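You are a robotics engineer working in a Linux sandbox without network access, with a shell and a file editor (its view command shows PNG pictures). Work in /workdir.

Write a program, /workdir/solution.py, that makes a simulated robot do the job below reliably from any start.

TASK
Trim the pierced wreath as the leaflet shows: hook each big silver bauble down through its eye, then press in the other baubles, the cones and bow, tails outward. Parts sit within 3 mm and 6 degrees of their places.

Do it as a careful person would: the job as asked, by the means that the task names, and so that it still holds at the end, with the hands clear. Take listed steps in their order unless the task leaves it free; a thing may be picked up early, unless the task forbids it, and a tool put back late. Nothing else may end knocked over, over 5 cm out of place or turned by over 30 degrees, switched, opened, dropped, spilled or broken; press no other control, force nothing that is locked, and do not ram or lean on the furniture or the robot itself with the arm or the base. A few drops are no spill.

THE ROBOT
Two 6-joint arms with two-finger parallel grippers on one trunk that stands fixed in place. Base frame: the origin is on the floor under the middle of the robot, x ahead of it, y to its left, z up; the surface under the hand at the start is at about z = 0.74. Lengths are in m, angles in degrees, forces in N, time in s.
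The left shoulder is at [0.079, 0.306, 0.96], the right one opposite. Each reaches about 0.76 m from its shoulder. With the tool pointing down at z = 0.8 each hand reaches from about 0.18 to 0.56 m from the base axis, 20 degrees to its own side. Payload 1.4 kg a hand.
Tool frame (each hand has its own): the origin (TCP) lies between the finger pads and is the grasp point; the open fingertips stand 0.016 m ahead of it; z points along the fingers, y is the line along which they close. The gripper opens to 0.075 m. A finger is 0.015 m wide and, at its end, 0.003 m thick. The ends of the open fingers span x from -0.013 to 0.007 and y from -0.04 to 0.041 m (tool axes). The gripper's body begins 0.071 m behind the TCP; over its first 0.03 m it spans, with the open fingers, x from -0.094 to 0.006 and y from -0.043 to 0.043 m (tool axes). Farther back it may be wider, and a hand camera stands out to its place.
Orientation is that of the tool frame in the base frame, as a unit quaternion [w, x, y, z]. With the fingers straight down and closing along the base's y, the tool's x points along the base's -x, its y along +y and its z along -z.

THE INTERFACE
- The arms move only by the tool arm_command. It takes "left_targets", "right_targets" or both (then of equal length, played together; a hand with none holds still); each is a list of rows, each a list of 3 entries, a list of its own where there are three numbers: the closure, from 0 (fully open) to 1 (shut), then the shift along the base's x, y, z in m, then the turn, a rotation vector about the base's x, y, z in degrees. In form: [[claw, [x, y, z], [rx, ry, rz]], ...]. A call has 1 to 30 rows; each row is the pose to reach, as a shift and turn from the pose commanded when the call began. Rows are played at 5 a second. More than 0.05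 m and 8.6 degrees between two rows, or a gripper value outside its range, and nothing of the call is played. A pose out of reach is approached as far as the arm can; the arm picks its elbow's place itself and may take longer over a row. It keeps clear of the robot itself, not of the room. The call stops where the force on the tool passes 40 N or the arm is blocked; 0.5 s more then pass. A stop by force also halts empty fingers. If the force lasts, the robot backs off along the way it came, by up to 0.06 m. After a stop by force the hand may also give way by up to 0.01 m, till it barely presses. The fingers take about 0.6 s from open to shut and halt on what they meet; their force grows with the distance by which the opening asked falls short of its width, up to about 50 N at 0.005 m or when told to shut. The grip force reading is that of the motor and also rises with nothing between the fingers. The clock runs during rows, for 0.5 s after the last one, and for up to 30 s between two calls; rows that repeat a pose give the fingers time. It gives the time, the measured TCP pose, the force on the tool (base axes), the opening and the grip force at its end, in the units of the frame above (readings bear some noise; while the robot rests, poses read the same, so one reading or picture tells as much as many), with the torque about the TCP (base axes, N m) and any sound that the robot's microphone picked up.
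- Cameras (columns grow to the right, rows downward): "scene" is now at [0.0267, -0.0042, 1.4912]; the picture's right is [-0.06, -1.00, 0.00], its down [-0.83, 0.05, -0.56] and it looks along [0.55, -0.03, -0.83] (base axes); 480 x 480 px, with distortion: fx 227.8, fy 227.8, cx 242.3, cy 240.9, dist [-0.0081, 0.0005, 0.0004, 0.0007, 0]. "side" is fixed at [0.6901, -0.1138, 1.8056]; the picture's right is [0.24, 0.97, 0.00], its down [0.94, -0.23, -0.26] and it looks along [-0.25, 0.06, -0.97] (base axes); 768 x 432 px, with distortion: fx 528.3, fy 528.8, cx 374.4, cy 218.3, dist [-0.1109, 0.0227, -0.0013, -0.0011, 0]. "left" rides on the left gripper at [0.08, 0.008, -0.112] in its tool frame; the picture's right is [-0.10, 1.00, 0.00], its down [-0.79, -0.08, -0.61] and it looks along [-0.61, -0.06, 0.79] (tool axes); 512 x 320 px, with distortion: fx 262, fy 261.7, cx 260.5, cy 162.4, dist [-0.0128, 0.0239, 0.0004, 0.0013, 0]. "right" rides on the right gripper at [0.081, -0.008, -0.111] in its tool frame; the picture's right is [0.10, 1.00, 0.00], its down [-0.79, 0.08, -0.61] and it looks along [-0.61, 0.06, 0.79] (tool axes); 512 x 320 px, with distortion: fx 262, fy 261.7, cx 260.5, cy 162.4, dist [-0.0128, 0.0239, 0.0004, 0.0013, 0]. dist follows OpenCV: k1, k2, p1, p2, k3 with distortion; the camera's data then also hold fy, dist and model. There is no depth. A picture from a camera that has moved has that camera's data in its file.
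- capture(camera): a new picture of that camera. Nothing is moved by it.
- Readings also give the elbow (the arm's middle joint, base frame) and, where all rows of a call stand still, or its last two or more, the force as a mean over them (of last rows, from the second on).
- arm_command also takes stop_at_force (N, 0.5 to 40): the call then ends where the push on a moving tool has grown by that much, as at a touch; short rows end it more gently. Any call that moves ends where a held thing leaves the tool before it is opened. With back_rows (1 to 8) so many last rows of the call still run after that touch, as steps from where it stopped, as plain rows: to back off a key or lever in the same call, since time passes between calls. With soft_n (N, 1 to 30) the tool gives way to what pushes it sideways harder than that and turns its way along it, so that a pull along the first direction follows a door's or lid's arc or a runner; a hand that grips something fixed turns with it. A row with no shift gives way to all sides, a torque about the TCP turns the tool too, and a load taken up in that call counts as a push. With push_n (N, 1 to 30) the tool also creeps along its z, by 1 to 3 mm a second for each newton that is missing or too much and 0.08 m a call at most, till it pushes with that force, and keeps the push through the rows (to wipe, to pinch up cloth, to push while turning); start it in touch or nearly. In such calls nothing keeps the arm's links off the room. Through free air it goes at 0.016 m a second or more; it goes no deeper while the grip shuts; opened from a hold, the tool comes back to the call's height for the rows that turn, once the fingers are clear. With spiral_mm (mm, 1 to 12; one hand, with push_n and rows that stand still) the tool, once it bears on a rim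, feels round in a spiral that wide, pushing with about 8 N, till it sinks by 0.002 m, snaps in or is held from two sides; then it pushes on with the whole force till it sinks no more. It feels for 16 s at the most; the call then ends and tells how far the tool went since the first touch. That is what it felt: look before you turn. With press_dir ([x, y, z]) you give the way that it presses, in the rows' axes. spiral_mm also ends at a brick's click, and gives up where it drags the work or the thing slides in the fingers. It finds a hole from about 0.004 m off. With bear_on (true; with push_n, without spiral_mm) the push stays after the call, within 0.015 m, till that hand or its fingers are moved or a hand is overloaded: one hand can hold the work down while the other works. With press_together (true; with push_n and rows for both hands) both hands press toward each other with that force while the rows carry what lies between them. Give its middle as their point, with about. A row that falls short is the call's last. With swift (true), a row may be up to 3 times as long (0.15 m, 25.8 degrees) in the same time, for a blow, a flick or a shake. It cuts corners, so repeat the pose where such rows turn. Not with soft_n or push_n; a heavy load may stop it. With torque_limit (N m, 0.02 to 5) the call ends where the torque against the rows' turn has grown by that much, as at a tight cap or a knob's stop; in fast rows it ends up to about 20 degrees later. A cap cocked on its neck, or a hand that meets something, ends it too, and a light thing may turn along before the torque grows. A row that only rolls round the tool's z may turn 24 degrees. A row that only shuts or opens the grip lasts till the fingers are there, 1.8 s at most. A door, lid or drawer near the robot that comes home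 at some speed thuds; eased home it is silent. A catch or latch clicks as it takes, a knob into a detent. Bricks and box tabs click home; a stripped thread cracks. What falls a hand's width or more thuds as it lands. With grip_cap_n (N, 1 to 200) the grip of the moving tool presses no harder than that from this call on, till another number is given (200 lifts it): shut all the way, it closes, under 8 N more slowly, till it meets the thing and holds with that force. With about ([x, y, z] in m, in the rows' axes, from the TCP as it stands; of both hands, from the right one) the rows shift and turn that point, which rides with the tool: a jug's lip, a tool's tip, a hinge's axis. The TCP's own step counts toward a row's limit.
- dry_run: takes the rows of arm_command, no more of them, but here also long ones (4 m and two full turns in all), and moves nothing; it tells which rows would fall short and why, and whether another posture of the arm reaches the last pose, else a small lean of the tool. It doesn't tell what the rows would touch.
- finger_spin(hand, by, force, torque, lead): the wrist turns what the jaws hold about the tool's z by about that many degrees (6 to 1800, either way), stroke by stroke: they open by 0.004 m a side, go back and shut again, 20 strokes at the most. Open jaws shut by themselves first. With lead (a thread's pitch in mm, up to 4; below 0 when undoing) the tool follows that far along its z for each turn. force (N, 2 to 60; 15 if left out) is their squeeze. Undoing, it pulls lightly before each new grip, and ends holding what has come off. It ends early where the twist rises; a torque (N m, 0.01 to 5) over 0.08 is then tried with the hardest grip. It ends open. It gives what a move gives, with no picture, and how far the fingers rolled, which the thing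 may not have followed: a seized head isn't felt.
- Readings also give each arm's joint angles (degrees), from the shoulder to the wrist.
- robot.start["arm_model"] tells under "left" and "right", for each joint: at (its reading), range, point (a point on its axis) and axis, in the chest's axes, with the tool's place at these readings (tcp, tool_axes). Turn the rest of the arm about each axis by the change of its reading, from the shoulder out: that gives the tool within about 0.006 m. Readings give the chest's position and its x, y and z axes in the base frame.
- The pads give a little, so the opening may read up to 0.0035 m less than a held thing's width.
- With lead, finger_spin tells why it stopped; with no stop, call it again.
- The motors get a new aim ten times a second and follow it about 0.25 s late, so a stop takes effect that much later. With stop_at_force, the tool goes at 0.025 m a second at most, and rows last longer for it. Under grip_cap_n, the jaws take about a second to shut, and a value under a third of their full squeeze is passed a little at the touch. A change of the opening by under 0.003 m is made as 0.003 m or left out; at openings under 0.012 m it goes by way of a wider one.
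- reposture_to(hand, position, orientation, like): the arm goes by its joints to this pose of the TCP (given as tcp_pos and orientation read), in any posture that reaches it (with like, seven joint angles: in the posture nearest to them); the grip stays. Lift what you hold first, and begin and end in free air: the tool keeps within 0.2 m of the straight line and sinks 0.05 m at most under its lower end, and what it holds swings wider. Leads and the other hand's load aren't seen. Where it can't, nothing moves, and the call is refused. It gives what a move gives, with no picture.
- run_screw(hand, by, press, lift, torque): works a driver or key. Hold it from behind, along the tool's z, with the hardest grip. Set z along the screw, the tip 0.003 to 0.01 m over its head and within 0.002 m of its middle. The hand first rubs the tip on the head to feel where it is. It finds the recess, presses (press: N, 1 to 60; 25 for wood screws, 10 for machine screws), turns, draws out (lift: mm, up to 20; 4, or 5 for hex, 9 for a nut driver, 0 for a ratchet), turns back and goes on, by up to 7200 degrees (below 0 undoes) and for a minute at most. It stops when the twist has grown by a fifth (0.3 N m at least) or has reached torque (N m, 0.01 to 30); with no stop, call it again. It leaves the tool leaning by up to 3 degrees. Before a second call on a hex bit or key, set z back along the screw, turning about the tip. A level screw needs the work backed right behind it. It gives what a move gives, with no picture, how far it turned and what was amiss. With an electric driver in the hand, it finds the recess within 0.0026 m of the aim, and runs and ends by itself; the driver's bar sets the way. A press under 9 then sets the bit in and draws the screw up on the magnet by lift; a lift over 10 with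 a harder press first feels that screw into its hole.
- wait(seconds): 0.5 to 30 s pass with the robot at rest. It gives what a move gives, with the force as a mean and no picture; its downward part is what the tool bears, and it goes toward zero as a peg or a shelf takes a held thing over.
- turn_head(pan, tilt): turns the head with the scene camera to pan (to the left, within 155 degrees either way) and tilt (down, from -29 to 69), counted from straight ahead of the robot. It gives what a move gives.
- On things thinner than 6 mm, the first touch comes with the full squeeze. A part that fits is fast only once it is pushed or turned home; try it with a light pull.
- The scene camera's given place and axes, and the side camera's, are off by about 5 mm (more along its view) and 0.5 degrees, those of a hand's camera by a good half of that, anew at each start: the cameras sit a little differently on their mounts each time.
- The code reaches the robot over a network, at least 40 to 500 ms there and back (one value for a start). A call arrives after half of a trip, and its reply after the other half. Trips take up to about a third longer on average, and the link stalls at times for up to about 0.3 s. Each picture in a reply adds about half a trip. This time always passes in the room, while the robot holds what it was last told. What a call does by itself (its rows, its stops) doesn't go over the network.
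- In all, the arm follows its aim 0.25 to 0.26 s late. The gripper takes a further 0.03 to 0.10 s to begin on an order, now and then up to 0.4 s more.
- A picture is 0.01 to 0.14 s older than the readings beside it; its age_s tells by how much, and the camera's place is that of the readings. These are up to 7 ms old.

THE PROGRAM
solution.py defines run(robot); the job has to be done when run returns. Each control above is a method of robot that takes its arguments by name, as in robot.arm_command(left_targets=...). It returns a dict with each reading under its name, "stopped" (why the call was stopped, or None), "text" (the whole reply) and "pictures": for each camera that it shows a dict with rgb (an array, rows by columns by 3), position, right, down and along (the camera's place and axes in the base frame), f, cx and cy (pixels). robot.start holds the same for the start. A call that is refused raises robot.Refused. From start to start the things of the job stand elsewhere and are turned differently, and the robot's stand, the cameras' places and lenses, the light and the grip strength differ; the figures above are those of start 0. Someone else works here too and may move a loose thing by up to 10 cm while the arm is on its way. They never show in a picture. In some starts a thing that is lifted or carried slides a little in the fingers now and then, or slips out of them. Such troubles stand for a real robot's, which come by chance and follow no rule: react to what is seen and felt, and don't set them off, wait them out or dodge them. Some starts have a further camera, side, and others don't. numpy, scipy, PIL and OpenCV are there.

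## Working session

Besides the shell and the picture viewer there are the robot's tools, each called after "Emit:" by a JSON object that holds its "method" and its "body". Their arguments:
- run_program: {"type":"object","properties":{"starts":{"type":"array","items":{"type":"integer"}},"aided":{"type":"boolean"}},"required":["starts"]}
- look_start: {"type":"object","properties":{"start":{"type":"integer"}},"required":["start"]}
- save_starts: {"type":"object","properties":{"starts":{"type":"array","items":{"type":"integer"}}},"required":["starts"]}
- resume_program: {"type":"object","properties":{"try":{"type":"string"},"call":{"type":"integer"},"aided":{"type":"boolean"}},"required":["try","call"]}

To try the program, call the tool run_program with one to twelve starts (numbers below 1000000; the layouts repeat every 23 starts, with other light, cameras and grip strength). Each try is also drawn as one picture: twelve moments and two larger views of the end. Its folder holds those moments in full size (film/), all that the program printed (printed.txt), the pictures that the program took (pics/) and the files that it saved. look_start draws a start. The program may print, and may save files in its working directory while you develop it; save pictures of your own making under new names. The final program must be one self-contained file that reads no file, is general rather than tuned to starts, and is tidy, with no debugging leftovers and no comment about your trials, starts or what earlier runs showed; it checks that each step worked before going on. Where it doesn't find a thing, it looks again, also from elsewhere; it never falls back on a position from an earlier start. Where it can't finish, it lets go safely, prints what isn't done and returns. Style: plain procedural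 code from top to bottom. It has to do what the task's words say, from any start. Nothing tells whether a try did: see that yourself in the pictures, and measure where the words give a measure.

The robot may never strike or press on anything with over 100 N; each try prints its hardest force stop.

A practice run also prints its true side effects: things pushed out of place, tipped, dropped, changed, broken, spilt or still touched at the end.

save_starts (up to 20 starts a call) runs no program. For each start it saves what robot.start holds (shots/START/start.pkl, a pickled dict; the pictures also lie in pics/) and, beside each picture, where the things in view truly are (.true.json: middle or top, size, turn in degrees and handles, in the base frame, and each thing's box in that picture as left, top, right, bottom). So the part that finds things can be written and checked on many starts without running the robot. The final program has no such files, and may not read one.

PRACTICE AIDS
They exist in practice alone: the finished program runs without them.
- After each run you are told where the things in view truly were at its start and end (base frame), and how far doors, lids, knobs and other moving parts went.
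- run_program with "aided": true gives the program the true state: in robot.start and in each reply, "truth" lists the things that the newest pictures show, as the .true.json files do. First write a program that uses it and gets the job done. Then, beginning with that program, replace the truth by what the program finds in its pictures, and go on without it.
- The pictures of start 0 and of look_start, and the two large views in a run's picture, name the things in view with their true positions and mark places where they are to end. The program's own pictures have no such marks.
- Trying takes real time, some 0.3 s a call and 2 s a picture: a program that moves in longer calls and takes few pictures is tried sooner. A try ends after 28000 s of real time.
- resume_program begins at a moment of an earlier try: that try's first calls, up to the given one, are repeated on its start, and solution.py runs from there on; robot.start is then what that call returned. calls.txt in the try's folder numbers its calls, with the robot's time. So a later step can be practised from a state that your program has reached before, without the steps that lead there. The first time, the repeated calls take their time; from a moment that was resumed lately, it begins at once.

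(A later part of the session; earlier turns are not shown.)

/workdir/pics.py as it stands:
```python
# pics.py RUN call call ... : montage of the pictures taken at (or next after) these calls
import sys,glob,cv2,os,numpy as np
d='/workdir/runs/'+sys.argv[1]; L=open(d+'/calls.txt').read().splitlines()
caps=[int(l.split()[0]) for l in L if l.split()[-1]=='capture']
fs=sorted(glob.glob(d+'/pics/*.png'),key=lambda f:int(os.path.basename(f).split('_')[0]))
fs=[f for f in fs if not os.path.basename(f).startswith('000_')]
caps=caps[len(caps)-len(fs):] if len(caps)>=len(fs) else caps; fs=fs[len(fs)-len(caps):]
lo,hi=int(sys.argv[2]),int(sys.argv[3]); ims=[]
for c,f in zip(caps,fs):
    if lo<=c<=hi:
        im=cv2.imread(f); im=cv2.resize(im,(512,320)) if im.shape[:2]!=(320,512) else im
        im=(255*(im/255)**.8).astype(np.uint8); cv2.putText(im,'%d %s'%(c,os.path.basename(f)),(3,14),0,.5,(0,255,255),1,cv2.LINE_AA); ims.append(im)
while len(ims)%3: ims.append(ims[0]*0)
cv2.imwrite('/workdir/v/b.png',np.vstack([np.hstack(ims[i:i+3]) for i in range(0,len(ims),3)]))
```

Emit:
{"method": "resume_program", "body": {"try": "035_start10", "call": 426, "aided": true}}

```text
start 10: the program ran to its end; ended at 2402 s after 757 calls; force stops 0; side effects: none; picture: runs/036_start10/film.png
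truly, at the start (base frame, m): pierced wreath middle [0.417, -0.063, 0.756], turned -90.0 degrees; big eyed bauble middle [0.296, 0.26, 0.786], turned -149.0 degrees; big eyed bauble middle [0.371, 0.26, 0.786], turned -149.0 degrees; big eyed bauble middle [0.446, 0.26, 0.786], turned -149.0 degrees; beaded wreath hook middle [0.546, 0.141, 0.744], turned -157.0 degrees; capless red bauble middle [0.33, -0.448, 0.758], turned 75.0 degrees; capless gold bauble middle [0.275, -0.185, 0.758], turned -66.0 degrees; beaded wreath hook middle [0.248, 0.147, 0.744], turned 88.0 degrees; capless red bauble middle [0.342, -0.316, 0.782], turned -90.0 degrees; capless gold bauble middle [0.342, -0.388, 0.782], turned -90.0 degrees; beaded wreath hook middle [0.416, 0.325, 0.744], turned -105.0 degrees; capless red bauble middle [0.404, -0.316, 0.782], turned -90.0 degrees; capless gold bauble middle [0.61, -0.351, 0.758], turned 12.0 degrees; stemmed pine cone middle [0.521, -0.471, 0.753], turned -102.0 degrees; stemmed pine cone middle [0.432, -0.488, 0.753], turned 72.0 degrees; velvet bow middle [0.51, -0.352, 0.77], turned -90.0 degrees
truly, at the end (base frame, m): pierced wreath middle [0.44, -0.098, 0.756], turned -101.0 degrees; big eyed bauble middle [0.414, 0.011, 0.788], turned 99.0 degrees; big eyed bauble middle [0.378, -0.219, 0.794], turned 98.0 degrees; big eyed bauble middle [0.547, -0.125, 0.788], turned 175.0 degrees; beaded wreath hook middle [0.451, 0.017, 0.769], turned -107.0 degrees; capless red bauble middle [0.36, -0.019, 0.784], turned -148.0 degrees; capless gold bauble middle [0.443, -0.21, 0.784], turned 127.0 degrees; beaded wreath hook middle [0.409, -0.2, 0.77], turned -107.0 degrees; capless red bauble middle [0.337, -0.141, 0.784], turned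 109.0 degrees; capless gold bauble middle [0.543, -0.055, 0.784], turned 169.0 degrees; beaded wreath hook middle [0.56, -0.093, 0.77], turned -107.0 degrees; capless red bauble middle [0.518, -0.178, 0.784], turned -41.0 degrees; capless gold bauble middle [0.484, 0.005, 0.784], turned -101.0 degrees; stemmed pine cone middle [0.52, -0.019, 0.78], turned 59.0 degrees; stemmed pine cone middle [0.432, -0.488, 0.753], turned 72.0 degrees; velvet bow middle [0.315, -0.073, 0.772], turned -102.0 degrees
resumed /workdir/runs/035_start10/ck_426.pkl 0.0
```

```bash
cd /workdir; grep -v "register\|candidate" runs/036_start10/log.txt | cut -c1-170 | head -210
```

```text
STEP place 4 n 426 t 0
  examine hook [408.59  51.78 800.66] z [0.06 0.09 0.99] [70. 20.  6.] [94. 21.  6.] ('TRUE', [0.408, 0.053, 0.785], -102.0, 5)
  off [ 1.38  2.01 16.15 -5.26  3.24 -5.57] True
  plan cost 2.02 rounds 1 edges 281998 legs [('L', 8, 7, -1000, 1.0), ('L', 8, 1, 0, 1.0)]
  before the grip [ 0.26 -0.3   0.01  0.2   0.06 -0.13] [24. 13.  0.] [31. 16.  0.]
   at grip [-0.15  0.4   0.4  -0.05 -0.06  0.03] t=894 n=441 tool [410.3   52.69 812.01] F [ 2.6 -1.   0.3] gap 17.2 []
   closed on 7.9 t=896 n=442 tool [409.98  52.71 812.08] F [ 1.4 -0.7 -0.4] gap 7.2 []
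   turned [  0.11   0.6  -17.09   0.11  -0.18   0.24] t=898 n=443 tool [407.44  49.73 813.1 ] F [ 7.7 -3.4 -0.8] gap 7.2 []
   press 8 t=901 n=445 tool [407.93  50.65 803.  ] F [ 1.9 -0.2  7.4] gap 7.0 []
   press 14 t=903 n=446 tool [407.81  51.   795.04] F [ 1.1 -0.1 15. ] gap 7.0 ['snap']
STEP place 5 n 452 t 913
  examine hook [402.24 328.59 745.71] z [-0.97  0.25  0.01] [77. 36. 17.] [93. 36. 18.] ('TRUE', [0.416, 0.325, 0.744], -105.0, 90)
  off [-132.11  366.97  -40.51  -55.93  -73.     35.57] False
  plan cost 8.21 rounds 15 edges 285630 legs [('L', 19, 10, -1000, 1.0), ('L', 19, 10, 0, 1.0), ('R', 19, 58, -1000, 1.3), ('R', 19, 32, 7, 1.4), ('R', 8, 21, -1000, 1.0)
  before the grip [ 0.99  0.22  0.09 -0.06 -0.02 -0.26] [35. 18.  9.] [38. 18.  9.]
   at grip [-0.79  0.    0.16 -0.03  0.12  0.08] t=943 n=468 tool [409.95 327.22 757.28] F [-0.2  0.3 -0.2] gap 27.9 ['snap']
   closed on 19.4 t=945 n=469 tool [410.03 327.31 757.29] F [ 2.   0.4 -0.7] gap 18.1 ['snap']
  in hand [-0.21 -0.15 -0.81  0.02 -2.87 -0.49] [22.  4.  0.] [38.  6.  0.] [0 4] doubt [0.61 1.28] ('TRUE', [0.434, 0.185, 0.79], -63.0, 90)
   above [0.74 0.12 0.94 0.54 1.28 0.05] t=962 n=478 tool [428.02 177.45 786.7 ] F [-0.9  0.2 -0.2] gap 17.8 []
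   sunk [-0.3   0.32 -1.52  0.61  1.53  0.04] stays 1.5 t=966 n=481 tool [426.97 177.87 784.66] F [-3.3  1.1  4.2] gap 17.8 []
   bears [-0.17  0.37 -1.3   0.6   1.5   0.05] t=968 n=482 tool [426.84 177.83 784.45] F [-0.3 -0.4  0.3] gap 17.8 []
  left at [ 0.17 -0.34  0.41 -0.6  -1.5  -0.05]
STEP place 5 n 487 t 976
  examine hook [421.41 174.55 771.33] z [-0.89 -0.46  0.01] [55. 33. 16.] [95. 35. 18.] ('TRUE', [0.434, 0.184, 0.772], -62.0, 90)
  off [-112.94  212.94  -13.01  -27.74  -93.46   67.33] False
  plan cost 6.19 rounds 5 edges 285882 legs [('R', 19, 54, -1000, 1.2), ('R', 19, 36, 7, 1.4), ('R', 8, 20, -1000, 1.1), ('R', 8, 20, 13, 2.4)]
  before the grip [ 0.68 -0.08  0.08 -0.08  0.08 -0.19] [17. 16.  9.] [40. 18.  9.]
   at grip [ 0.23 -0.16  0.77  0.52 -0.19  0.04] t=1010 n=503 tool [419.45 173.46 782.42] F [-0.5 -1.1  0.8] gap 27.9 []
   closed on 19.4 t=1012 n=504 tool [419.47 173.55 782.51] F [ 0.  -1.5  0.1] gap 17.8 []
  in hand [ 0.03  0.1  -0.14 -1.83  1.9   0.44] [19. 12.  3.] [19. 14.  4.] [ 0 15] doubt [0.54 1.56] ('TRUE', [0.407, 0.053, 0.769], -96.0, 1)
  in hand [ 0.38  0.2  -0.99 -2.72  1.11 -0.31] [19. 21.  4.] [19. 26.  5.] [ 0 16  9] doubt [0.53 0.77] ('TRUE', [0.407, 0.053, 0.769], -96.0, 1)
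   above [ 0.1  -0.04  0.39  0.06 -0.03  0.13] t=1041 n=518 tool [ 489.67 -168.42  812.16] F [ 1.8 -0.2  0.5] gap 17.7 []
   sunk [ 0.94 -0.01  2.69  0.06 -0.22  0.12] stays 0.3 t=1042 n=519 tool [ 487.35 -168.46  805.21] F [-3.2  1.1  2.5] gap 17.7 []
   bears 2.0 [-0.42  1.83  0.13  0.73  0.1  -0.03] t=1046 n=521 tool [ 488.51 -169.82  793.55] F [-1.1 -0.2  2.3] gap 17.7 []
  left at [ 0.36 -1.36  6.87 -0.73 -0.1   0.03]
STEP place 5 n 526 t 1054
  examine hook [ 489.2  -153.74  785.35] z [0.04 0.14 0.99] [65. 13.  3.] [87. 15.  3.] ('TRUE', [0.488, -0.153, 0.771], -119.0, 10)
  examine hook [ 489.24 -153.75  785.18] z [0.07 0.16 0.99] [109.  21.  10.] [134.  23.  11.] ('TRUE', [0.488, -0.153, 0.771], -119.0, 10)
  off [ -45.1  -115.37    0.67   -9.66    2.06  -24.25] False
  plan cost 3.52 rounds 1 edges 306310 legs [('R', 8, 17, -1000, 1.0), ('R', 8, 20, 13, 2.5)]
  before the grip [ 0.34  0.12  0.02 -0.23  0.01  0.32] [31.  8.  0.] [34.  8.  0.]
   at grip [ 0.16 -0.87  0.65 -0.18  0.02 -0.05] t=1088 n=542 tool [ 489.74 -150.87  794.74] F [-2.1 -0.9 -0.5] gap 16.6 []
   closed on 7.9 t=1090 n=543 tool [ 490.14 -151.65  794.76] F [0.1 0.8 0.3] gap 7.2 []
  in hand [-0.06  0.11  0.1  -0.   -0.65  0.26] [ 0. 31.  4.] [ 1. 33.  4.] [16 19] doubt [0.5  0.71] ('TRUE', [0.534, -0.037, 0.803], -97.0, 1)
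   above [ 0.15  0.15  0.3  -0.01 -0.17  0.49] t=1121 n=561 tool [535.69 -38.55 819.51] F [ 4.7  2.2 -1.9] gap 7.0 []
   sunk [ 0.42  0.5   1.46  0.08 -0.23  0.47] stays 1.5 t=1125 n=564 tool [534.47 -39.41 813.77] F [-8.5 -3.3  2.8] gap 7.0 []
   bears 2.0 [-0.11  0.14 -7.29  0.   -0.12  0.47] t=1127 n=565 tool [534.91 -39.12 814.14] F [3.  0.8 4.5] gap 7.0 []
   bears 4.0 [-0.1   0.23 -5.8   0.03 -0.15  0.46] t=1128 n=566 tool [534.91 -39.18 812.65] F [4.4 2.5 6.9] gap 7.0 []
   bears 7.0 [ 0.15  0.42  7.75  0.2  -0.46  0.49] t=1132 n=568 tool [534.93 -39.24 799.04] F [4.5 2.8 7.4] gap 7.0 []
  left at [ 0.19 -0.35  5.17 -0.2   0.46 -0.49]
STEP place 5 n 573 t 1141
  examine hook [535.23 -38.3  790.38] z [-0.1  -0.06  0.99] [56. 18.  9.] [74. 20.  9.] ('TRUE', [0.534, -0.036, 0.776], -97.0, 0)
  off [ 0.88  0.09  5.87  3.14 -6.07  1.62] True
  before the grip [-0.63  0.14 -0.02  0.09  0.11 -0.14] [17.  2.  0.] [30.  3.  0.]
   poke from [-1.61 -0.76 -3.9  -0.28  0.74  0.07] t=1174 n=589 tool [533.89 -37.93 818.15] F [0.9 0.6 0.2] gap 0.0 []
   press 8 t=1182 n=594 tool [532.46 -38.74 806.08] F [1.1 0.4 7.5] gap 0.0 ['snap']
STEP place 6 n 598 t 1189
  examine red [ 402.56 -319.33  787.81] z [-0.21  0.41  0.89] [148.   0.] [153.   0.] ('TRUE', [0.404, -0.316, 0.782], -90.0, 0)
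  examine red [ 402.55 -319.33  787.95] z [-0.21  0.41  0.89] [217.   0.] [226.   3.] ('TRUE', [0.404, -0.316, 0.782], -90.0, 0)
  off [-105.72 -189.34   -1.56    0.      0.      0.  ] False
  plan cost 2.02 rounds 1 edges 104194 legs [('R', 41, 9, -1000, 1.0), ('R', 41, 9, 0, 1.0)]
  before the grip [ 0.79  0.01 -0.   -0.04 -0.02 -0.01] [75.  0.] [80.  0.]
   at grip [-0.48  0.05 -0.44  0.03 -0.1   0.47] t=1220 n=612 tool [ 402.52 -318.99  797.1 ] F [ 1.5 -0.3 -0.8] gap 49.7 ['snap']
   closed on 40.6 t=1222 n=613 tool [ 402.32 -318.95  797.12] F [-2.  -0.1  0.1] gap 40.6 ['snap']
  in hand [-0.63  0.12  0.86 -0.97 -2.29  0.41] [53. 15.] [60. 16.] [ 0 15] doubt [0.61 2.24] ('TRUE', [0.342, -0.316, 0.782], -90.0, 0)
  in hand [-0.73  0.18  1.07  2.04  0.11  1.25] [80. 29.] [88. 34.] [ 0 15 14] doubt [0.49 0.98] ('TRUE', [0.342, -0.316, 0.782], -90.0, 0)
   above [-0.6  -0.08 -0.1  -0.01  0.63  0.32] t=1249 n=629 tool [ 508.92 -131.99  814.52] F [-4.4 -1.5 -0.7] gap 40.6 []
   sunk [-0.7   0.37  1.72  0.04  0.51  0.4 ] stays 1.3 t=1253 n=632 tool [ 507.85 -132.95  808.23] F [-8.4 -2.2  2.2] gap 40.6 []
   bears 2.0 [ 0.48 -0.03 -5.63 -0.12  0.3   0.34] t=1256 n=634 tool [ 506.82 -132.67  804.99] F [-0.7  0.4  2.2] gap 40.6 []
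   bears 4.0 [ 1.04 -0.07  0.33 -0.07 -0.02  0.33] t=1259 n=636 tool [ 506.5  -132.59  799.04] F [1.1 0.  6.8] gap 40.6 []
   press 8 t=1261 n=637 tool [ 506.27 -132.58  798.1 ] F [ 3.6  1.9 11.9] gap 40.6 []
   press 14 t=1262 n=638 tool [ 506.05 -132.46  796.1 ] F [ 3.4  2.  16.5] gap 40.6 ['snap']
  left at [-0.7   0.57 -0.57  0.25 -0.1  -0.32]
STEP place 7 n 644 t 1273
  examine red [ 340.76 -319.75  788.31] z [-0.41 -0.19  0.89] [138.   0.] [146.   2.] ('TRUE', [0.342, -0.316, 0.782], -90.0, 0)
  examine red [ 340.53 -320.37  788.11] z [-0.41 -0.19  0.89] [214.   0.] [226.   1.] ('TRUE', [0.342, -0.316, 0.782], -90.0, 0)
  off [  16.8  -192.75   -1.4     0.      0.      0.  ] False
  plan cost 2.02 rounds 1 edges 129866 legs [('R', 41, 10, -1000, 1.0), ('R', 41, 10, 0, 1.0)]
  before the grip [ 0.49  0.42 -0.05 -0.01  0.01  0.01] [62.  0.] [80.  0.]
   at grip [ 0.08 -0.03  0.68 -0.09 -0.2   0.04] t=1306 n=659 tool [ 339.85 -320.28  794.35] F [ 0.6  0.2 -1.1] gap 49.5 ['snap']
   closed on 40.6 t=1307 n=660 tool [ 339.6  -320.2   794.33] F [-1.1  0.  -0.6] gap 40.6 ['snap']
the wreath is not made out where it was
  wreath again 0.8047740835464621 [421.15 -73.01]
  wreath again 0.7720694645441389 [419.99 -72.42]
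STEP place 7 n 672 t 1341
  plan cost 1.03 rounds 1 edges 139398 legs [('R', 41, 10, 0, 1.0)]
  in hand [ 0.3   0.27  0.73 -2.12 -1.38 -2.33] [55. 12.] [60. 13.] [ 0 12] doubt [0.7 1.9] ('TRUE', [0.33, -0.448, 0.758], 75.0, 58)
  in hand [ 0.32  0.28  0.81 -1.11  0.65 -3.74] [61. 22.] [66. 22.] [ 0 12 10] doubt [0.68 0.96] ('TRUE', [0.33, -0.448, 0.758], 75.0, 58)
   above [ 0.49  0.26  0.06  0.23 -0.32  0.09] t=1370 n=686 tool [ 332.5  -139.02  811.4 ] F [-0.4 -0.9 -0.8] gap 40.6 []
   sunk [ 0.51  0.17  2.28  0.28 -0.43  0.07] stays 0.7 t=1374 n=689 tool [ 330.85 -140.34  804.62] F [-4.1 -2.4  3.2] gap 40.6 []
   bears 2.0 [-0.5   0.03 -0.9   0.53 -0.48  0.19] t=1377 n=691 tool [ 331.9  -140.03  797.19] F [0.1 0.2 3. ] gap 40.6 []
   press 8 t=1379 n=692 tool [ 332.38 -139.43  796.17] F [-0.7 -0.3  9.9] gap 40.6 []
   press 14 t=1380 n=693 tool [ 331.94 -139.35  794.55] F [-0.9 -0.2 16.7] gap 40.6 ['snap']
  left at [ 0.12  0.36 -0.26 -0.36  0.64 -0.26]
STEP place 8 n 699 t 1390
  examine red [ 327.12 -456.31  762.86] z [-0.23 -0.79  0.56] [136.  10.] [154.  10.] ('TRUE', [0.33, -0.448, 0.758], 75.0, 58)
  examine red [ 327.62 -456.31  762.35] z [-0.22 -0.81  0.55] [202.  25.] [226.  26.] ('TRUE', [0.33, -0.448, 0.758], 75.0, 58)
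  off [   3.75 -441.37  -28.5    54.66  -14.69   -0.  ] False
  plan cost 2.17 rounds 1 edges 142413 legs [('R', 41, 21, -1000, 1.0), ('R', 41, 36, 0, 1.1)]
  before the grip [-0.36  0.3   0.1   0.21  0.08  0.18] [73. 16.] [73. 17.]
   at grip [ 0.1  -0.26  0.07 -0.31 -0.24 -0.06] t=1413 n=712 tool [ 326.51 -458.58  768.42] F [-0.4  0.3 -1.2] gap 49.5 ['snap']
   closed on 40.6 t=1415 n=713 tool [ 326.35 -458.41  768.57] F [ 1.4 -0.9 -0.2] gap 40.6 ['snap']
  in hand [ 1.01  0.22  0.28  3.26 -0.33 -1.59] [41. 38.] [58. 38.] [22 16] doubt [0.35 0.68] ('TRUE', [0.332, -0.139, 0.784], 123.0, 0)
   above [ 0.23 -0.05  0.57  0.48 -0.79  0.41] t=1437 n=724 tool [323.26 -17.32 810.9 ] F [-0.5 -0.5 -0.3] gap 40.6 []
   sunk [ 0.12 -0.09  2.09  0.52 -0.81  0.4 ] stays 0.9 t=1442 n=727 tool [322.13 -18.48 804.95] F [-2.9 -3.1  3.5] gap 40.6 []
   bears 2.0 [-0.41 -0.02 -0.92  0.8  -0.92  0.36] t=1445 n=729 tool [322.75 -18.37 797.38] F [-0.2  1.3  4.6] gap 40.6 []
   press 8 t=1447 n=730 tool [322.15 -19.79 795.69] F [1.  0.8 9.9] gap 40.6 []
   press 14 t=1448 n=731 tool [320.41 -21.59 793.24] F [-0.5  0.3 16.7] gap 40.6 ['snap']
  left at [ 1.32 -0.35 -0.76 -0.92  0.7  -0.49]
STEP place 9 n 737 t 1459
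  examine gold [ 273.89 -191.74  761.89] z [-0.28 -0.79  0.55] [131.  15.] [146.  19.] ('TRUE', [0.276, -0.186, 0.758], -70.0, 58)
  examine gold [ 274.03 -192.18  761.5 ] z [-0.28 -0.79  0.54] [190.  22.] [218.  26.] ('TRUE', [0.276, -0.186, 0.758], -70.0, 58)
  off [-175.99  -11.85  -28.5    53.95  -19.07   -0.  ] False
  plan cost 3.30 rounds 3 edges 148518 legs [('R', 42, 27, -1000, 2.0), ('R', 42, 30, 0, 1.3)]
  before the grip [-0.54 -0.39 -0.07 -0.    0.01  0.01] [58.  0.] [80.  0.]
   at grip [-0.49 -0.22 -0.16 -0.01  0.03  0.29] t=1485 n=750 tool [ 272.13 -196.19  769.37] F [ 1.3 -1.1 -3.7] gap 50.4 ['snap']
   closed on 41.8 t=1487 n=751 tool [ 272.08 -195.26  769.51] F [ 2.4 -0.7  0. ] gap 40.6 ['snap']
  in hand [-1.09  0.21 -0.28 -2.24  8.25  0.27] [63. 17.] [67. 17.] [ 0 17] doubt [0.56 2.23] ('TRUE', [0.451, -0.178, 0.811], 142.0, 1)
  in hand [-1.24  0.24 -0.08 -1.13 -0.65 -1.71] [86. 28.] [98. 31.] [ 0 16 12] doubt [0.47 0.6 ] ('TRUE', [0.452, -0.179, 0.811], 142.0, 1)
   above [0.48 0.26 1.43 0.08 0.63 0.29] t=1512 n=764 tool [ 453.34 -185.04  810.87] F [-1.2  0.8 -3.3] gap 40.6 []
   sunk [ 0.14  0.42  4.97 -0.03  0.63  0.39] stays -2.0 t=1516 n=767 tool [ 451.94 -185.34  802.77] F [-5.   0.1  1.7] gap 40.6 []
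   bears 2.0 [ 0.43  0.41 -1.11 -0.08  0.47  0.38] t=1519 n=769 tool [ 451.76 -185.37  798.24] F [0.6 1.1 4.2] gap 40.6 []
   press 8 t=1521 n=770 tool [ 452.68 -185.94  796.07] F [-3.1  0.4 11.1] gap 40.6 []
   press 14 t=1522 n=771 tool [ 452.69 -186.38  794.6 ] F [-1.4  1.8 16.5] gap 40.6 []
   press 20 t=1524 n=772 tool [ 453.02 -186.67  792.69] F [ 2.4  0.5 22.3] gap 40.6 ['snap']
  left at [-0.67 -0.58 -0.    0.07 -0.45 -0.38]
STEP place 10 n 778 t 1535
  examine gold [ 604.75 -354.88  760.58] z [-0.73 -0.01  0.69] [157.   0.] [160.   0.] ('TRUE', [0.61, -0.351, 0.758], 12.0, 58)
  examine gold [ 604.49 -355.01  761.02] z [-0.81 -0.07  0.59] [230.  16.] [233.  18.] ('TRUE', [0.61, -0.351, 0.758], 12.0, 58)
  examine gold [ 604.58 -355.6   760.58] z [-0.83 -0.15  0.54] [263.  28.] [306.  32.] ('TRUE', [0.61, -0.351, 0.758], 12.0, 58)
  off [ 166.34 -393.68  -28.5    10.33  -56.28    0.  ] False
  plan cost 2.54 rounds 3 edges 146990 legs [('R', 42, 43, -1000, 1.2), ('R', 42, 22, 0, 1.3)]
  before the grip [-0.66 -0.31 -0.14  0.    0.01 -0.01] [73.  0.] [80.  0.]
   at grip [ 0.55 -0.01  0.56 -0.18 -1.06 -0.5 ] t=1567 n=796 tool [ 598.53 -359.28  766.88] F [-4.6  1.9  1.5] gap 50.4 ['snap']
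   closed on 41.8 t=1569 n=797 tool [ 598.21 -359.43  765.47] F [-6.7  1.8  3.1] gap 40.6 ['snap']
  in hand [-0.21 -0.11  0.88 -0.26  1.45  0.08] [60. 20.] [67. 21.] [ 0 20] doubt [0.45 2.07] ('TRUE', [0.451, -0.179, 0.784], 141.0, 0)
  in hand [-0.28 -0.16  1.09 -1.48  0.33 -1.54] [76. 35.] [83. 35.] [ 0 20 15] doubt [0.45 0.6 ] ('TRUE', [0.451, -0.179, 0.784], 141.0, 0)
   above [ 0.06  0.45  1.04 -0.54  1.09 -0.02] t=1596 n=807 tool [435.6   37.64 812.04] F [-1.9 -0.6  2. ] gap 40.6 []
   sunk [ 0.28  0.61  2.64 -0.5   1.01 -0.  ] stays 0.4 t=1598 n=809 tool [434.38  36.73 806.  ] F [-2.3 -1.6  2.4] gap 40.6 []
   bears 2.0 [-0.06  1.08  0.28 -0.33  0.82 -0.06] t=1602 n=811 tool [434.85  36.37 797.77] F [-0.5 -0.3  3.2] gap 40.6 []
   press 8 t=1604 n=812 tool [433.55  35.32 795.77] F [ 0.   0.2 10.1] gap 40.6 []
   press 14 t=1606 n=813 tool [432.25  33.9  792.97] F [-1.1  0.6 15.2] gap 40.6 ['snap']
  left at [-0.12 -1.5  -1.09  0.26 -0.97  0.1 ]
STEP place 11 n 819 t 1617
  examine gold [ 340.23 -392.22  787.38] z [0.27 0.55 0.79] [146.   0.] [146.   0.] ('TRUE', [0.342, -0.388, 0.782], -90.0, 0)
  examine gold [ 340.34 -392.13  787.76] z [ 0.34 -0.27  0.9 ] [208.   0.] [226.   0.] ('TRUE', [0.342, -0.388, 0.782], -90.0, 0)
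  off [-169.5  -386.58   -1.74    0.      0.      0.  ] False
  plan cost 2.03 rounds 1 edges 195414 legs [('R', 42, 9, -1000, 1.0), ('R', 42, 9, 0, 1.0)]
  before the grip [ 0.93  1.06 -0.09  0.    0.    0.  ] [80.  0.] [80.  0.]
   at grip [-0.99 -0.15 -0.22  0.16  0.21 -0.27] t=1643 n=833 tool [ 342.61 -391.93  795.01] F [-3.6  0.8  2.2] gap 50.6 ['snap']
   closed on 41.8 t=1645 n=834 tool [ 342.41 -391.22  794.28] F [-1.7  0.   2.3] gap 40.6 ['snap']
the wreath is not made out where it was
  wreath again 0.29534109816971715 [439.25 -99.45]
  wreath again 0.7987117552334944 [438.57 -98.72]
  wreath again 0.8347245409015024 [439.54 -99.65]
STEP place 11 n 851 t 1697
  plan cost 1.05 rounds 1 edges 212353 legs [('R', 42, 9, 0, 1.0)]
  in hand [-0.84  0.21  0.88 -1.34 -1.05  0.86] [68. 13.] [75. 13.] [ 0 13] doubt [0.59 1.81] ('TRUE', [0.443, -0.209, 0.784], 128.0, 0)
  in hand [-1.04  0.21  1.19 -1.2  -2.98  1.06] [76. 24.] [84. 25.] [ 0 13 11] doubt [0.52 1.02] ('TRUE', [0.443, -0.209, 0.784], 128.0, 0)
   above [-0.54  0.15 -0.87 -0.07  0.16  0.31] t=1724 n=862 tool [543.46 -57.55 813.29] F [-4.  -4.1  1.6] gap 40.6 []
   sunk [-0.35  0.36  1.02  0.03  0.07  0.29] stays 2.0 t=1728 n=865 tool [542.34 -58.4  806.94] F [-0.2  0.8  3.5] gap 40.6 []
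   bears 2.0 [-0.41  0.27 -8.33 -0.05  0.15  0.31] t=1730 n=866 tool [542.34 -58.36 805.68] F [6.1 4.  3.7] gap 40.6 []
   bears 4.0 [ 0.92 -0.58  1.26 -0.18 -0.42  0.23] t=1733 n=868 tool [541.4  -57.6  796.09] F [0.2 0.6 6.5] gap 40.6 []
   press 8 t=1735 n=869 tool [540.06 -57.79 794.27] F [-3.2 -2.4  9.8] gap 40.6 []
   press 14 t=1737 n=870 tool [538.83 -58.52 791.93] F [-5.1 -3.  15. ] gap 40.6 ['snap']
  left at [-0.4   0.77 -1.76  0.3   0.3  -0.23]
STEP place 12 n 876 t 1748
  examine cone [ 515.77 -473.39  752.16] z [-0.98  0.21 -0.01] [123.  48.] [152.  48.] ('TRUE', [0.521, -0.471, 0.753], -102.0, 90)
  off [  32.07 -270.81  -31.22  -18.73  -88.4     0.  ] False
  plan cost 7.35 rounds 104 edges 308763 legs [('R', 4, 20, -1000, 1.6), ('R', 4, 32, 0, 1.7), ('R', 26, 39, -1000, 1.6), ('R', 26, 51, 9, 2.5)]
  before the grip [-0.94 -0.16 -0.04  0.07  0.08 -0.01] [73. 16.] [77. 16.]
   at grip [ 0.85 -0.    0.24 -0.17 -0.07 -0.16] t=1772 n=885 tool [ 535.11 -476.04  764.71] F [-4.7  2.1  2.4] gap 13.7 ['snap']
   closed on 4.2 t=1774 n=886 tool [ 535.43 -476.04  764.27] F [-7.1  2.9  3.4] gap 2.9 ['snap']
  in hand [1.24 0.3  0.54 0.27 0.38 0.58] [86.  0.] [96.  0.] [0 0] doubt [0.49 0.67] ('TRUE', [0.432, -0.488, 0.753], 72.0, 90)
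   above [-0.65  0.09 -0.26  0.13  0.06 -0.11] t=1794 n=895 tool [ 336.65 -361.78  796.36] F [-2.5 -0.9  2.4] gap 2.9 []
   sunk [-0.35 -0.01  0.12  0.1  -0.02 -0.11] stays -0.1 t=1796 n=896 tool [ 333.67 -360.9   791.37] F [-3.   0.5  2. ] gap 2.9 []
   bears [-0.44 -0.01 -0.15  0.1  -0.   -0.09] t=1797 n=897 tool [ 333.75 -360.9   791.64] F [ 1.4 -0.3  0.3] gap 2.9 []
  left at [ 0.5  -0.01  0.21 -0.1   0.    0.09]
STEP place 12 n 902 t 1805
  examine cone [ 320.08 -379.07  781.23] z [-0.38 -0.93 -0.  ] [125.  54.] [152.  54.] ('TRUE', [0.324, -0.372, 0.781], -22.0, 90)
  off [-163.62 -176.5    -3.71   83.49  -34.15   -0.  ] False
  plan cost 4.64 rounds 8 edges 313271 legs [('R', 26, 39, -1000, 1.8), ('R', 26, 52, 9, 2.8)]
  before the grip [ 0.19 -0.1  -0.05 -0.01  0.01 -0.21] [68. 25.] [70. 25.]
   at grip [ 0.6   1.34  1.75 -0.   -0.28 -0.29] t=1838 n=917 tool [ 317.16 -385.83  786.14] F [-0.1 -0.4 -0.7] gap 35.7 []
   closed on 26.5 t=1839 n=918 tool [ 317.1  -385.81  786.12] F [-0.1  0.7 -0.1] gap 25.7 []
the wreath is not made out where it was
  wreath again 0.6976744186046512 [438.08 -99.63]
STEP place 12 n 925 t 1858
  plan cost 2.36 rounds 1 edges 307319 legs [('R', 26, 52, 9, 2.4)]
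the wreath is not made out where it was
  wreath again 0.6958266452648476 [ 437.57 -100.66]
STEP place 12 n 931 t 1870
  plan cost 2.33 rounds 1 edges 319531 legs [('R', 26, 52, 9, 2.3)]
the wreath is not made out where it was
  wreath again 0.7732942039618489 [438.59 -99.87]
STEP place 12 n 940 t 1887
  plan cost 2.34 rounds 1 edges 313442 legs [('R', 26, 52, 9, 2.3)]
the wreath is not made out where it was
  wreath again 0.7975415762834417 [ 440.2 -100.2]
STEP place 12 n 947 t 1905
  plan cost 2.34 rounds 1 edges 309396 legs [('R', 26, 52, 9, 2.3)]
the wreath is not made out where it was
  wreath again 0.8402366863905327 [438.91 -99.43]
STEP place 12 n 953 t 1918
  plan cost 2.33 rounds 1 edges 313719 legs [('R', 26, 52, 9, 2.3)]
the wreath is not made out where it was
  wreath again 0.8319615912208504 [ 438.79 -100.53]
STEP place 12 n 959 t 1930
  plan cost 2.34 rounds 1 edges 312429 legs [('R', 26, 52, 9, 2.3)]
the wreath is not made out where it was
```

```bash
cd /workdir && sed -n 636,662p runs/036_start10/calls.txt | tr '\n' ';'; echo; sed -n 812,836p runs/036_start10/calls.txt | tr '\n' ';'; python3 pics.py 036_start10 800 840; grep -v "register\|candidate" runs/036_start10/log.txt | cut -c1-170 | tail -n +211 | grep -v "^  wreath again\|not made out\|^STEP place 12\|^STEP place 13 n" | head -70
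```

```text
636 1259.3 s arm_command;637 1260.8 s arm_command;638 1262.4 s arm_command;639 1264.8 s arm_command;640 1266.2 s arm_command;641 1267.8 s arm_command;642 1270.1 s arm_command;643 1271.9 s arm_command;644 1272.9 s wait;645 1279.0 s arm_command;646 1281.6 s arm_command;647 1281.6 s capture;648 1288.4 s arm_command;649 1288.5 s capture;650 1291.3 s arm_command;651 1291.3 s capture;652 1293.6 s arm_command;653 1297.6 s arm_command;654 1297.7 s capture;655 1299.5 s arm_command;656 1301.7 s arm_command;657 1303.0 s arm_command;658 1304.4 s arm_command;659 1305.8 s arm_command;660 1307.3 s arm_command;661 1310.7 s arm_command;662 1317.3 s arm_command;
812 1603.7 s arm_command;813 1605.6 s arm_command;814 1608.8 s arm_command;815 1610.2 s arm_command;816 1611.7 s arm_command;817 1614.1 s arm_command;818 1615.9 s arm_command;819 1616.9 s wait;820 1622.1 s arm_command;821 1622.2 s capture;822 1624.1 s arm_command;823 1625.0 s arm_command;824 1626.0 s arm_command;825 1626.0 s capture;826 1628.9 s arm_command;827 1629.0 s capture;828 1631.7 s arm_command;829 1637.5 s arm_command;830 1637.5 s capture;831 1639.5 s arm_command;832 1640.9 s arm_command;833 1643.0 s arm_command;834 1644.6 s arm_command;835 1648.2 s arm_command;836 1653.8 s arm_command;  plan cost 2.34 rounds 1 edges 322206 legs [('R', 26, 52, 9, 2.3)]
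  plan cost 2.34 rounds 1 edges 311586 legs [('R', 26, 52, 9, 2.3)]
  plan cost 2.35 rounds 1 edges 320221 legs [('R', 26, 52, 9, 2.3)]
  plan cost 2.33 rounds 1 edges 311005 legs [('R', 26, 52, 9, 2.3)]
  plan cost 2.33 rounds 1 edges 319265 legs [('R', 26, 52, 9, 2.3)]
  plan cost 2.34 rounds 1 edges 304572 legs [('R', 26, 52, 9, 2.3)]
  examine cone [455.92 -86.05 752.28] z [ 0.42  0.85 -0.31] [124.  47.] [151.  47.] ('TRUE', [0.455, -0.089, 0.755], 166.0, 108)
  off [-61.96 -65.97 -30.46 -97.09  47.33  -0.  ] False
  plan cost 7.05 rounds 65 edges 317503 legs [('L', 4, 24, -1000, 1.6), ('L', 4, 25, 0, 1.6), ('L', 26, 43, -1000, 1.7), ('L', 26, 47, 9, 2.2)]
  before the grip [-0.14 -1.05 -0.07  0.03  0.03 -0.04] [65. 28.] [77. 28.]
   at grip [ 0.03 -0.17  1.62  0.04  0.    0.07] t=2105 n=1044 tool [ 442.13 -104.34  771.09] F [ 1.5 -2.8 -3. ] gap 13.7 []
   closed on 4.2 t=2107 n=1045 tool [ 443.34 -104.07  771.26] F [ 1.9 -2.8 -0.1] gap 3.0 []
  in hand [ 0.77 -0.2   1.96 -0.37 -1.58 -0.04] [108.   0.] [125.   0.] [0 0] doubt [0.38 0.74] ('TRUE', [0.343, 0.228, 0.794], 10.0, 89)
   above [-0.19  0.17 -0.43  0.05 -1.08  0.31] t=2129 n=1055 tool [339.05 248.42 796.66] F [ 0.6 -0.8 -4.2] gap 3.0 []
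   sunk [-0.99 -0.07 -0.81  0.07 -0.99  0.26] stays 0.8 t=2134 n=1058 tool [336.85 248.63 792.28] F [-3.8 -1.3  3.6] gap 3.0 []
   bears [-0.95  0.07 -0.65  0.14 -1.02  0.27] t=2135 n=1059 tool [336.81 248.51 792.13] F [-1.9 -1.4  1. ] gap 3.0 []
  left at [ 0.79 -0.1   0.63 -0.14  1.02 -0.27]
  examine cone [347.91 222.7  780.96] z [ 0.17 -0.99  0.  ] [102.  63.] [152.  63.] ('TRUE', [0.346, 0.229, 0.781], 10.0, 90)
  off [-169.97  242.78   -3.7    88.64   15.38    0.  ] False
  plan cost 5.09 rounds 15 edges 317222 legs [('L', 26, 35, -1000, 1.9), ('L', 26, 55, 9, 3.2)]
  before the grip [-0.47  0.36 -0.07  0.01  0.03  0.36] [72. 28.] [73. 28.]
   at grip [-0.67  0.84 -1.53 -0.69 -1.01 -0.69] t=2172 n=1077 tool [349.75 216.99 789.61] F [-0.3 -1.1 -2.8] gap 35.0 []
   closed on 26.5 t=2174 n=1078 tool [349.79 217.   789.76] F [ 0.8 -0.7 -0.2] gap 25.7 []
  in hand [ 0.39 -0.2  -0.67 -0.18  1.13  0.1 ] [28. 10.] [43. 17.] [ 0 10] doubt [0.72 0.88] ('TRUE', [0.516, -0.014, 0.813], 58.0, 1)
  in hand [ 1.86  0.17 -1.48 -1.    0.34  1.51] [36. 29.] [56. 37.] [ 0 11 18] doubt [0.49 0.76] ('TRUE', [0.516, -0.014, 0.812], 58.0, 1)
   above [ 0.06  0.37  0.03  0.52 -0.08 -0.42] t=2202 n=1090 tool [513.48 -16.09 813.83] F [-2.4  1.2  3.1] gap 25.7 []
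   sunk [ 0.35  0.04  2.23  0.4  -0.27 -0.43] stays 0.8 t=2206 n=1093 tool [512.25 -15.12 807.05] F [-4.2  3.4  3.3] gap 25.7 []
   bears 2.0 [-3.09  2.22 -7.49  0.97  0.64 -0.41] t=2210 n=1095 tool [515.03 -16.88 806.83] F [0.1 0.4 2.8] gap 25.7 []
   bears 4.0 [-0.63  0.74  6.84  0.48 -0.08 -0.39] t=2214 n=1097 tool [513.1  -15.75 792.61] F [ 0.  -0.6  5.2] gap 25.7 []
  left at [ 0.68 -0.45  2.16 -0.48  0.08  0.39]
  examine cone [519.35 -22.45 786.95] z [-0.01  0.01  1.  ] [60.  0.] [138.   0.] ('TRUE', [0.52, -0.019, 0.781], 59.0, 0)
  examine cone [519.57 -22.64 787.04] z [-0.03  0.03  1.  ] [123.   0.] [219.   0.] ('TRUE', [0.52, -0.019, 0.781], 59.0, 0)
  examine cone [519.79 -22.83 785.87] z [-0.    0.02  1.  ] [175.   0.] [285.   0.] ('TRUE', [0.52, -0.019, 0.781], 59.0, 0)
  examine cone [519.81 -22.68 786.04] z [-0.01  0.01  1.  ] [178.   0.] [278.   0.] ('TRUE', [0.52, -0.019, 0.781], 59.0, 0)
  off [ 1.93 -2.6   1.84 -0.69 -0.81  0.  ] True
  examine cone [520.21 -22.31 786.24] z [-0.03 -0.    1.  ] [117.   0.] [130.   0.] ('TRUE', [0.52, -0.019, 0.781], 59.0, 0)
  examine cone [520.09 -22.3  786.39] z [-0.05  0.01  1.  ] [150.   0.] [206.   0.] ('TRUE', [0.52, -0.019, 0.781], 59.0, 0)
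  examine cone [520.23 -22.35 786.59] z [-0.04  0.01  1.  ] [201.   0.] [267.   0.] ('TRUE', [0.52, -0.019, 0.781], 59.0, 0)
  examine cone [520.41 -22.64 785.84] z [-0.01  0.    1.  ] [167.   0.] [259.   0.] ('TRUE', [0.52, -0.019, 0.781], 59.0, 0)
  off [ 0.41 -0.61  1.64 -0.26 -0.65 -0.  ] True
  before the grip [-1.06 -0.33 -0.02  0.    0.06  0.  ] [30.  0.] [38.  0.]
   poke from [-1.64 -0.57 -4.4  -0.08  0.88 -0.08] t=2321 n=1142 tool [520.61 -21.26 829.69] F [0.4 0.9 2.6] gap 9.4 []
STEP place 14 n 1148 t 2332
  examine bow [ 515.75 -356.52  779.39] z [0.01 0.   1.  ] [20.  0. 82. 62. 56. 89. 62. 64.] [ 20.   0.  97.  67.  59. 114.  73.  71.] ('TRUE', [0.51, -0.352, 0.77], -90.
  off [ 193.71 -279.77    1.19   -0.16    0.58   11.1 ] False
  plan cost 2.02 rounds 1 edges 58533 legs [('R', 20, 3, -1000, 1.0), ('R', 20, 3, 0, 1.0)]
  before the grip [ 0.12  0.55 -0.18 -0.24 -0.16 -0.03] [ 9.  0. 43. 36. 31. 30. 33. 12.] [ 9.  0. 59. 37. 33. 34. 34. 13.]
   at grip [-0.41  0.22  0.83 -0.19 -0.57  0.14] t=2348 n=1157 tool [ 524.47 -356.08  792.47] F [-6.5  0.1  1.3] gap 28.9 ['snap']
   closed on 19.5 t=2349 n=1158 tool [ 524.5  -355.92  792.24] F [-9.   0.1  0.8] gap 19.1 ['snap']
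  in hand [-0.67  0.29  0.56  0.07 -0.06 -0.03] [ 0.  5. 42. 46. 41. 31. 40. 13.] [ 0. 16. 68. 56. 56. 40. 52. 20.] [139  79] doubt [0.3 0.5] ('TRUE', [0.312, -0.073, 0.8
   above [ 0.1   0.39  0.16  0.4  -0.15  0.44] t=2371 n=1169 tool [332.34 -78.15 818.19] F [-0.6 -0.4 -0.7] gap 19.1 []
   sunk [ 0.53  0.99  2.17  0.63 -0.35  0.36] stays 0.8 t=2376 n=1172 tool [330.74 -79.86 811.66] F [-2.3 -2.   2.5] gap 19.1 []
   bears 2.0 [ 1.23  0.72 -3.45  1.08 -1.13  0.51] t=2380 n=1174 tool [330.64 -79.25 795.58] F [-0.9  0.6  4. ] gap 19.1 []
   press 8 t=2381 n=1175 tool [329.87 -79.23 793.3 ] F [ 1.2  3.  11.5] gap 19.1 ['snap']
  left at [-1.06  0.35  1.82 -0.82  1.15 -0.49]
```

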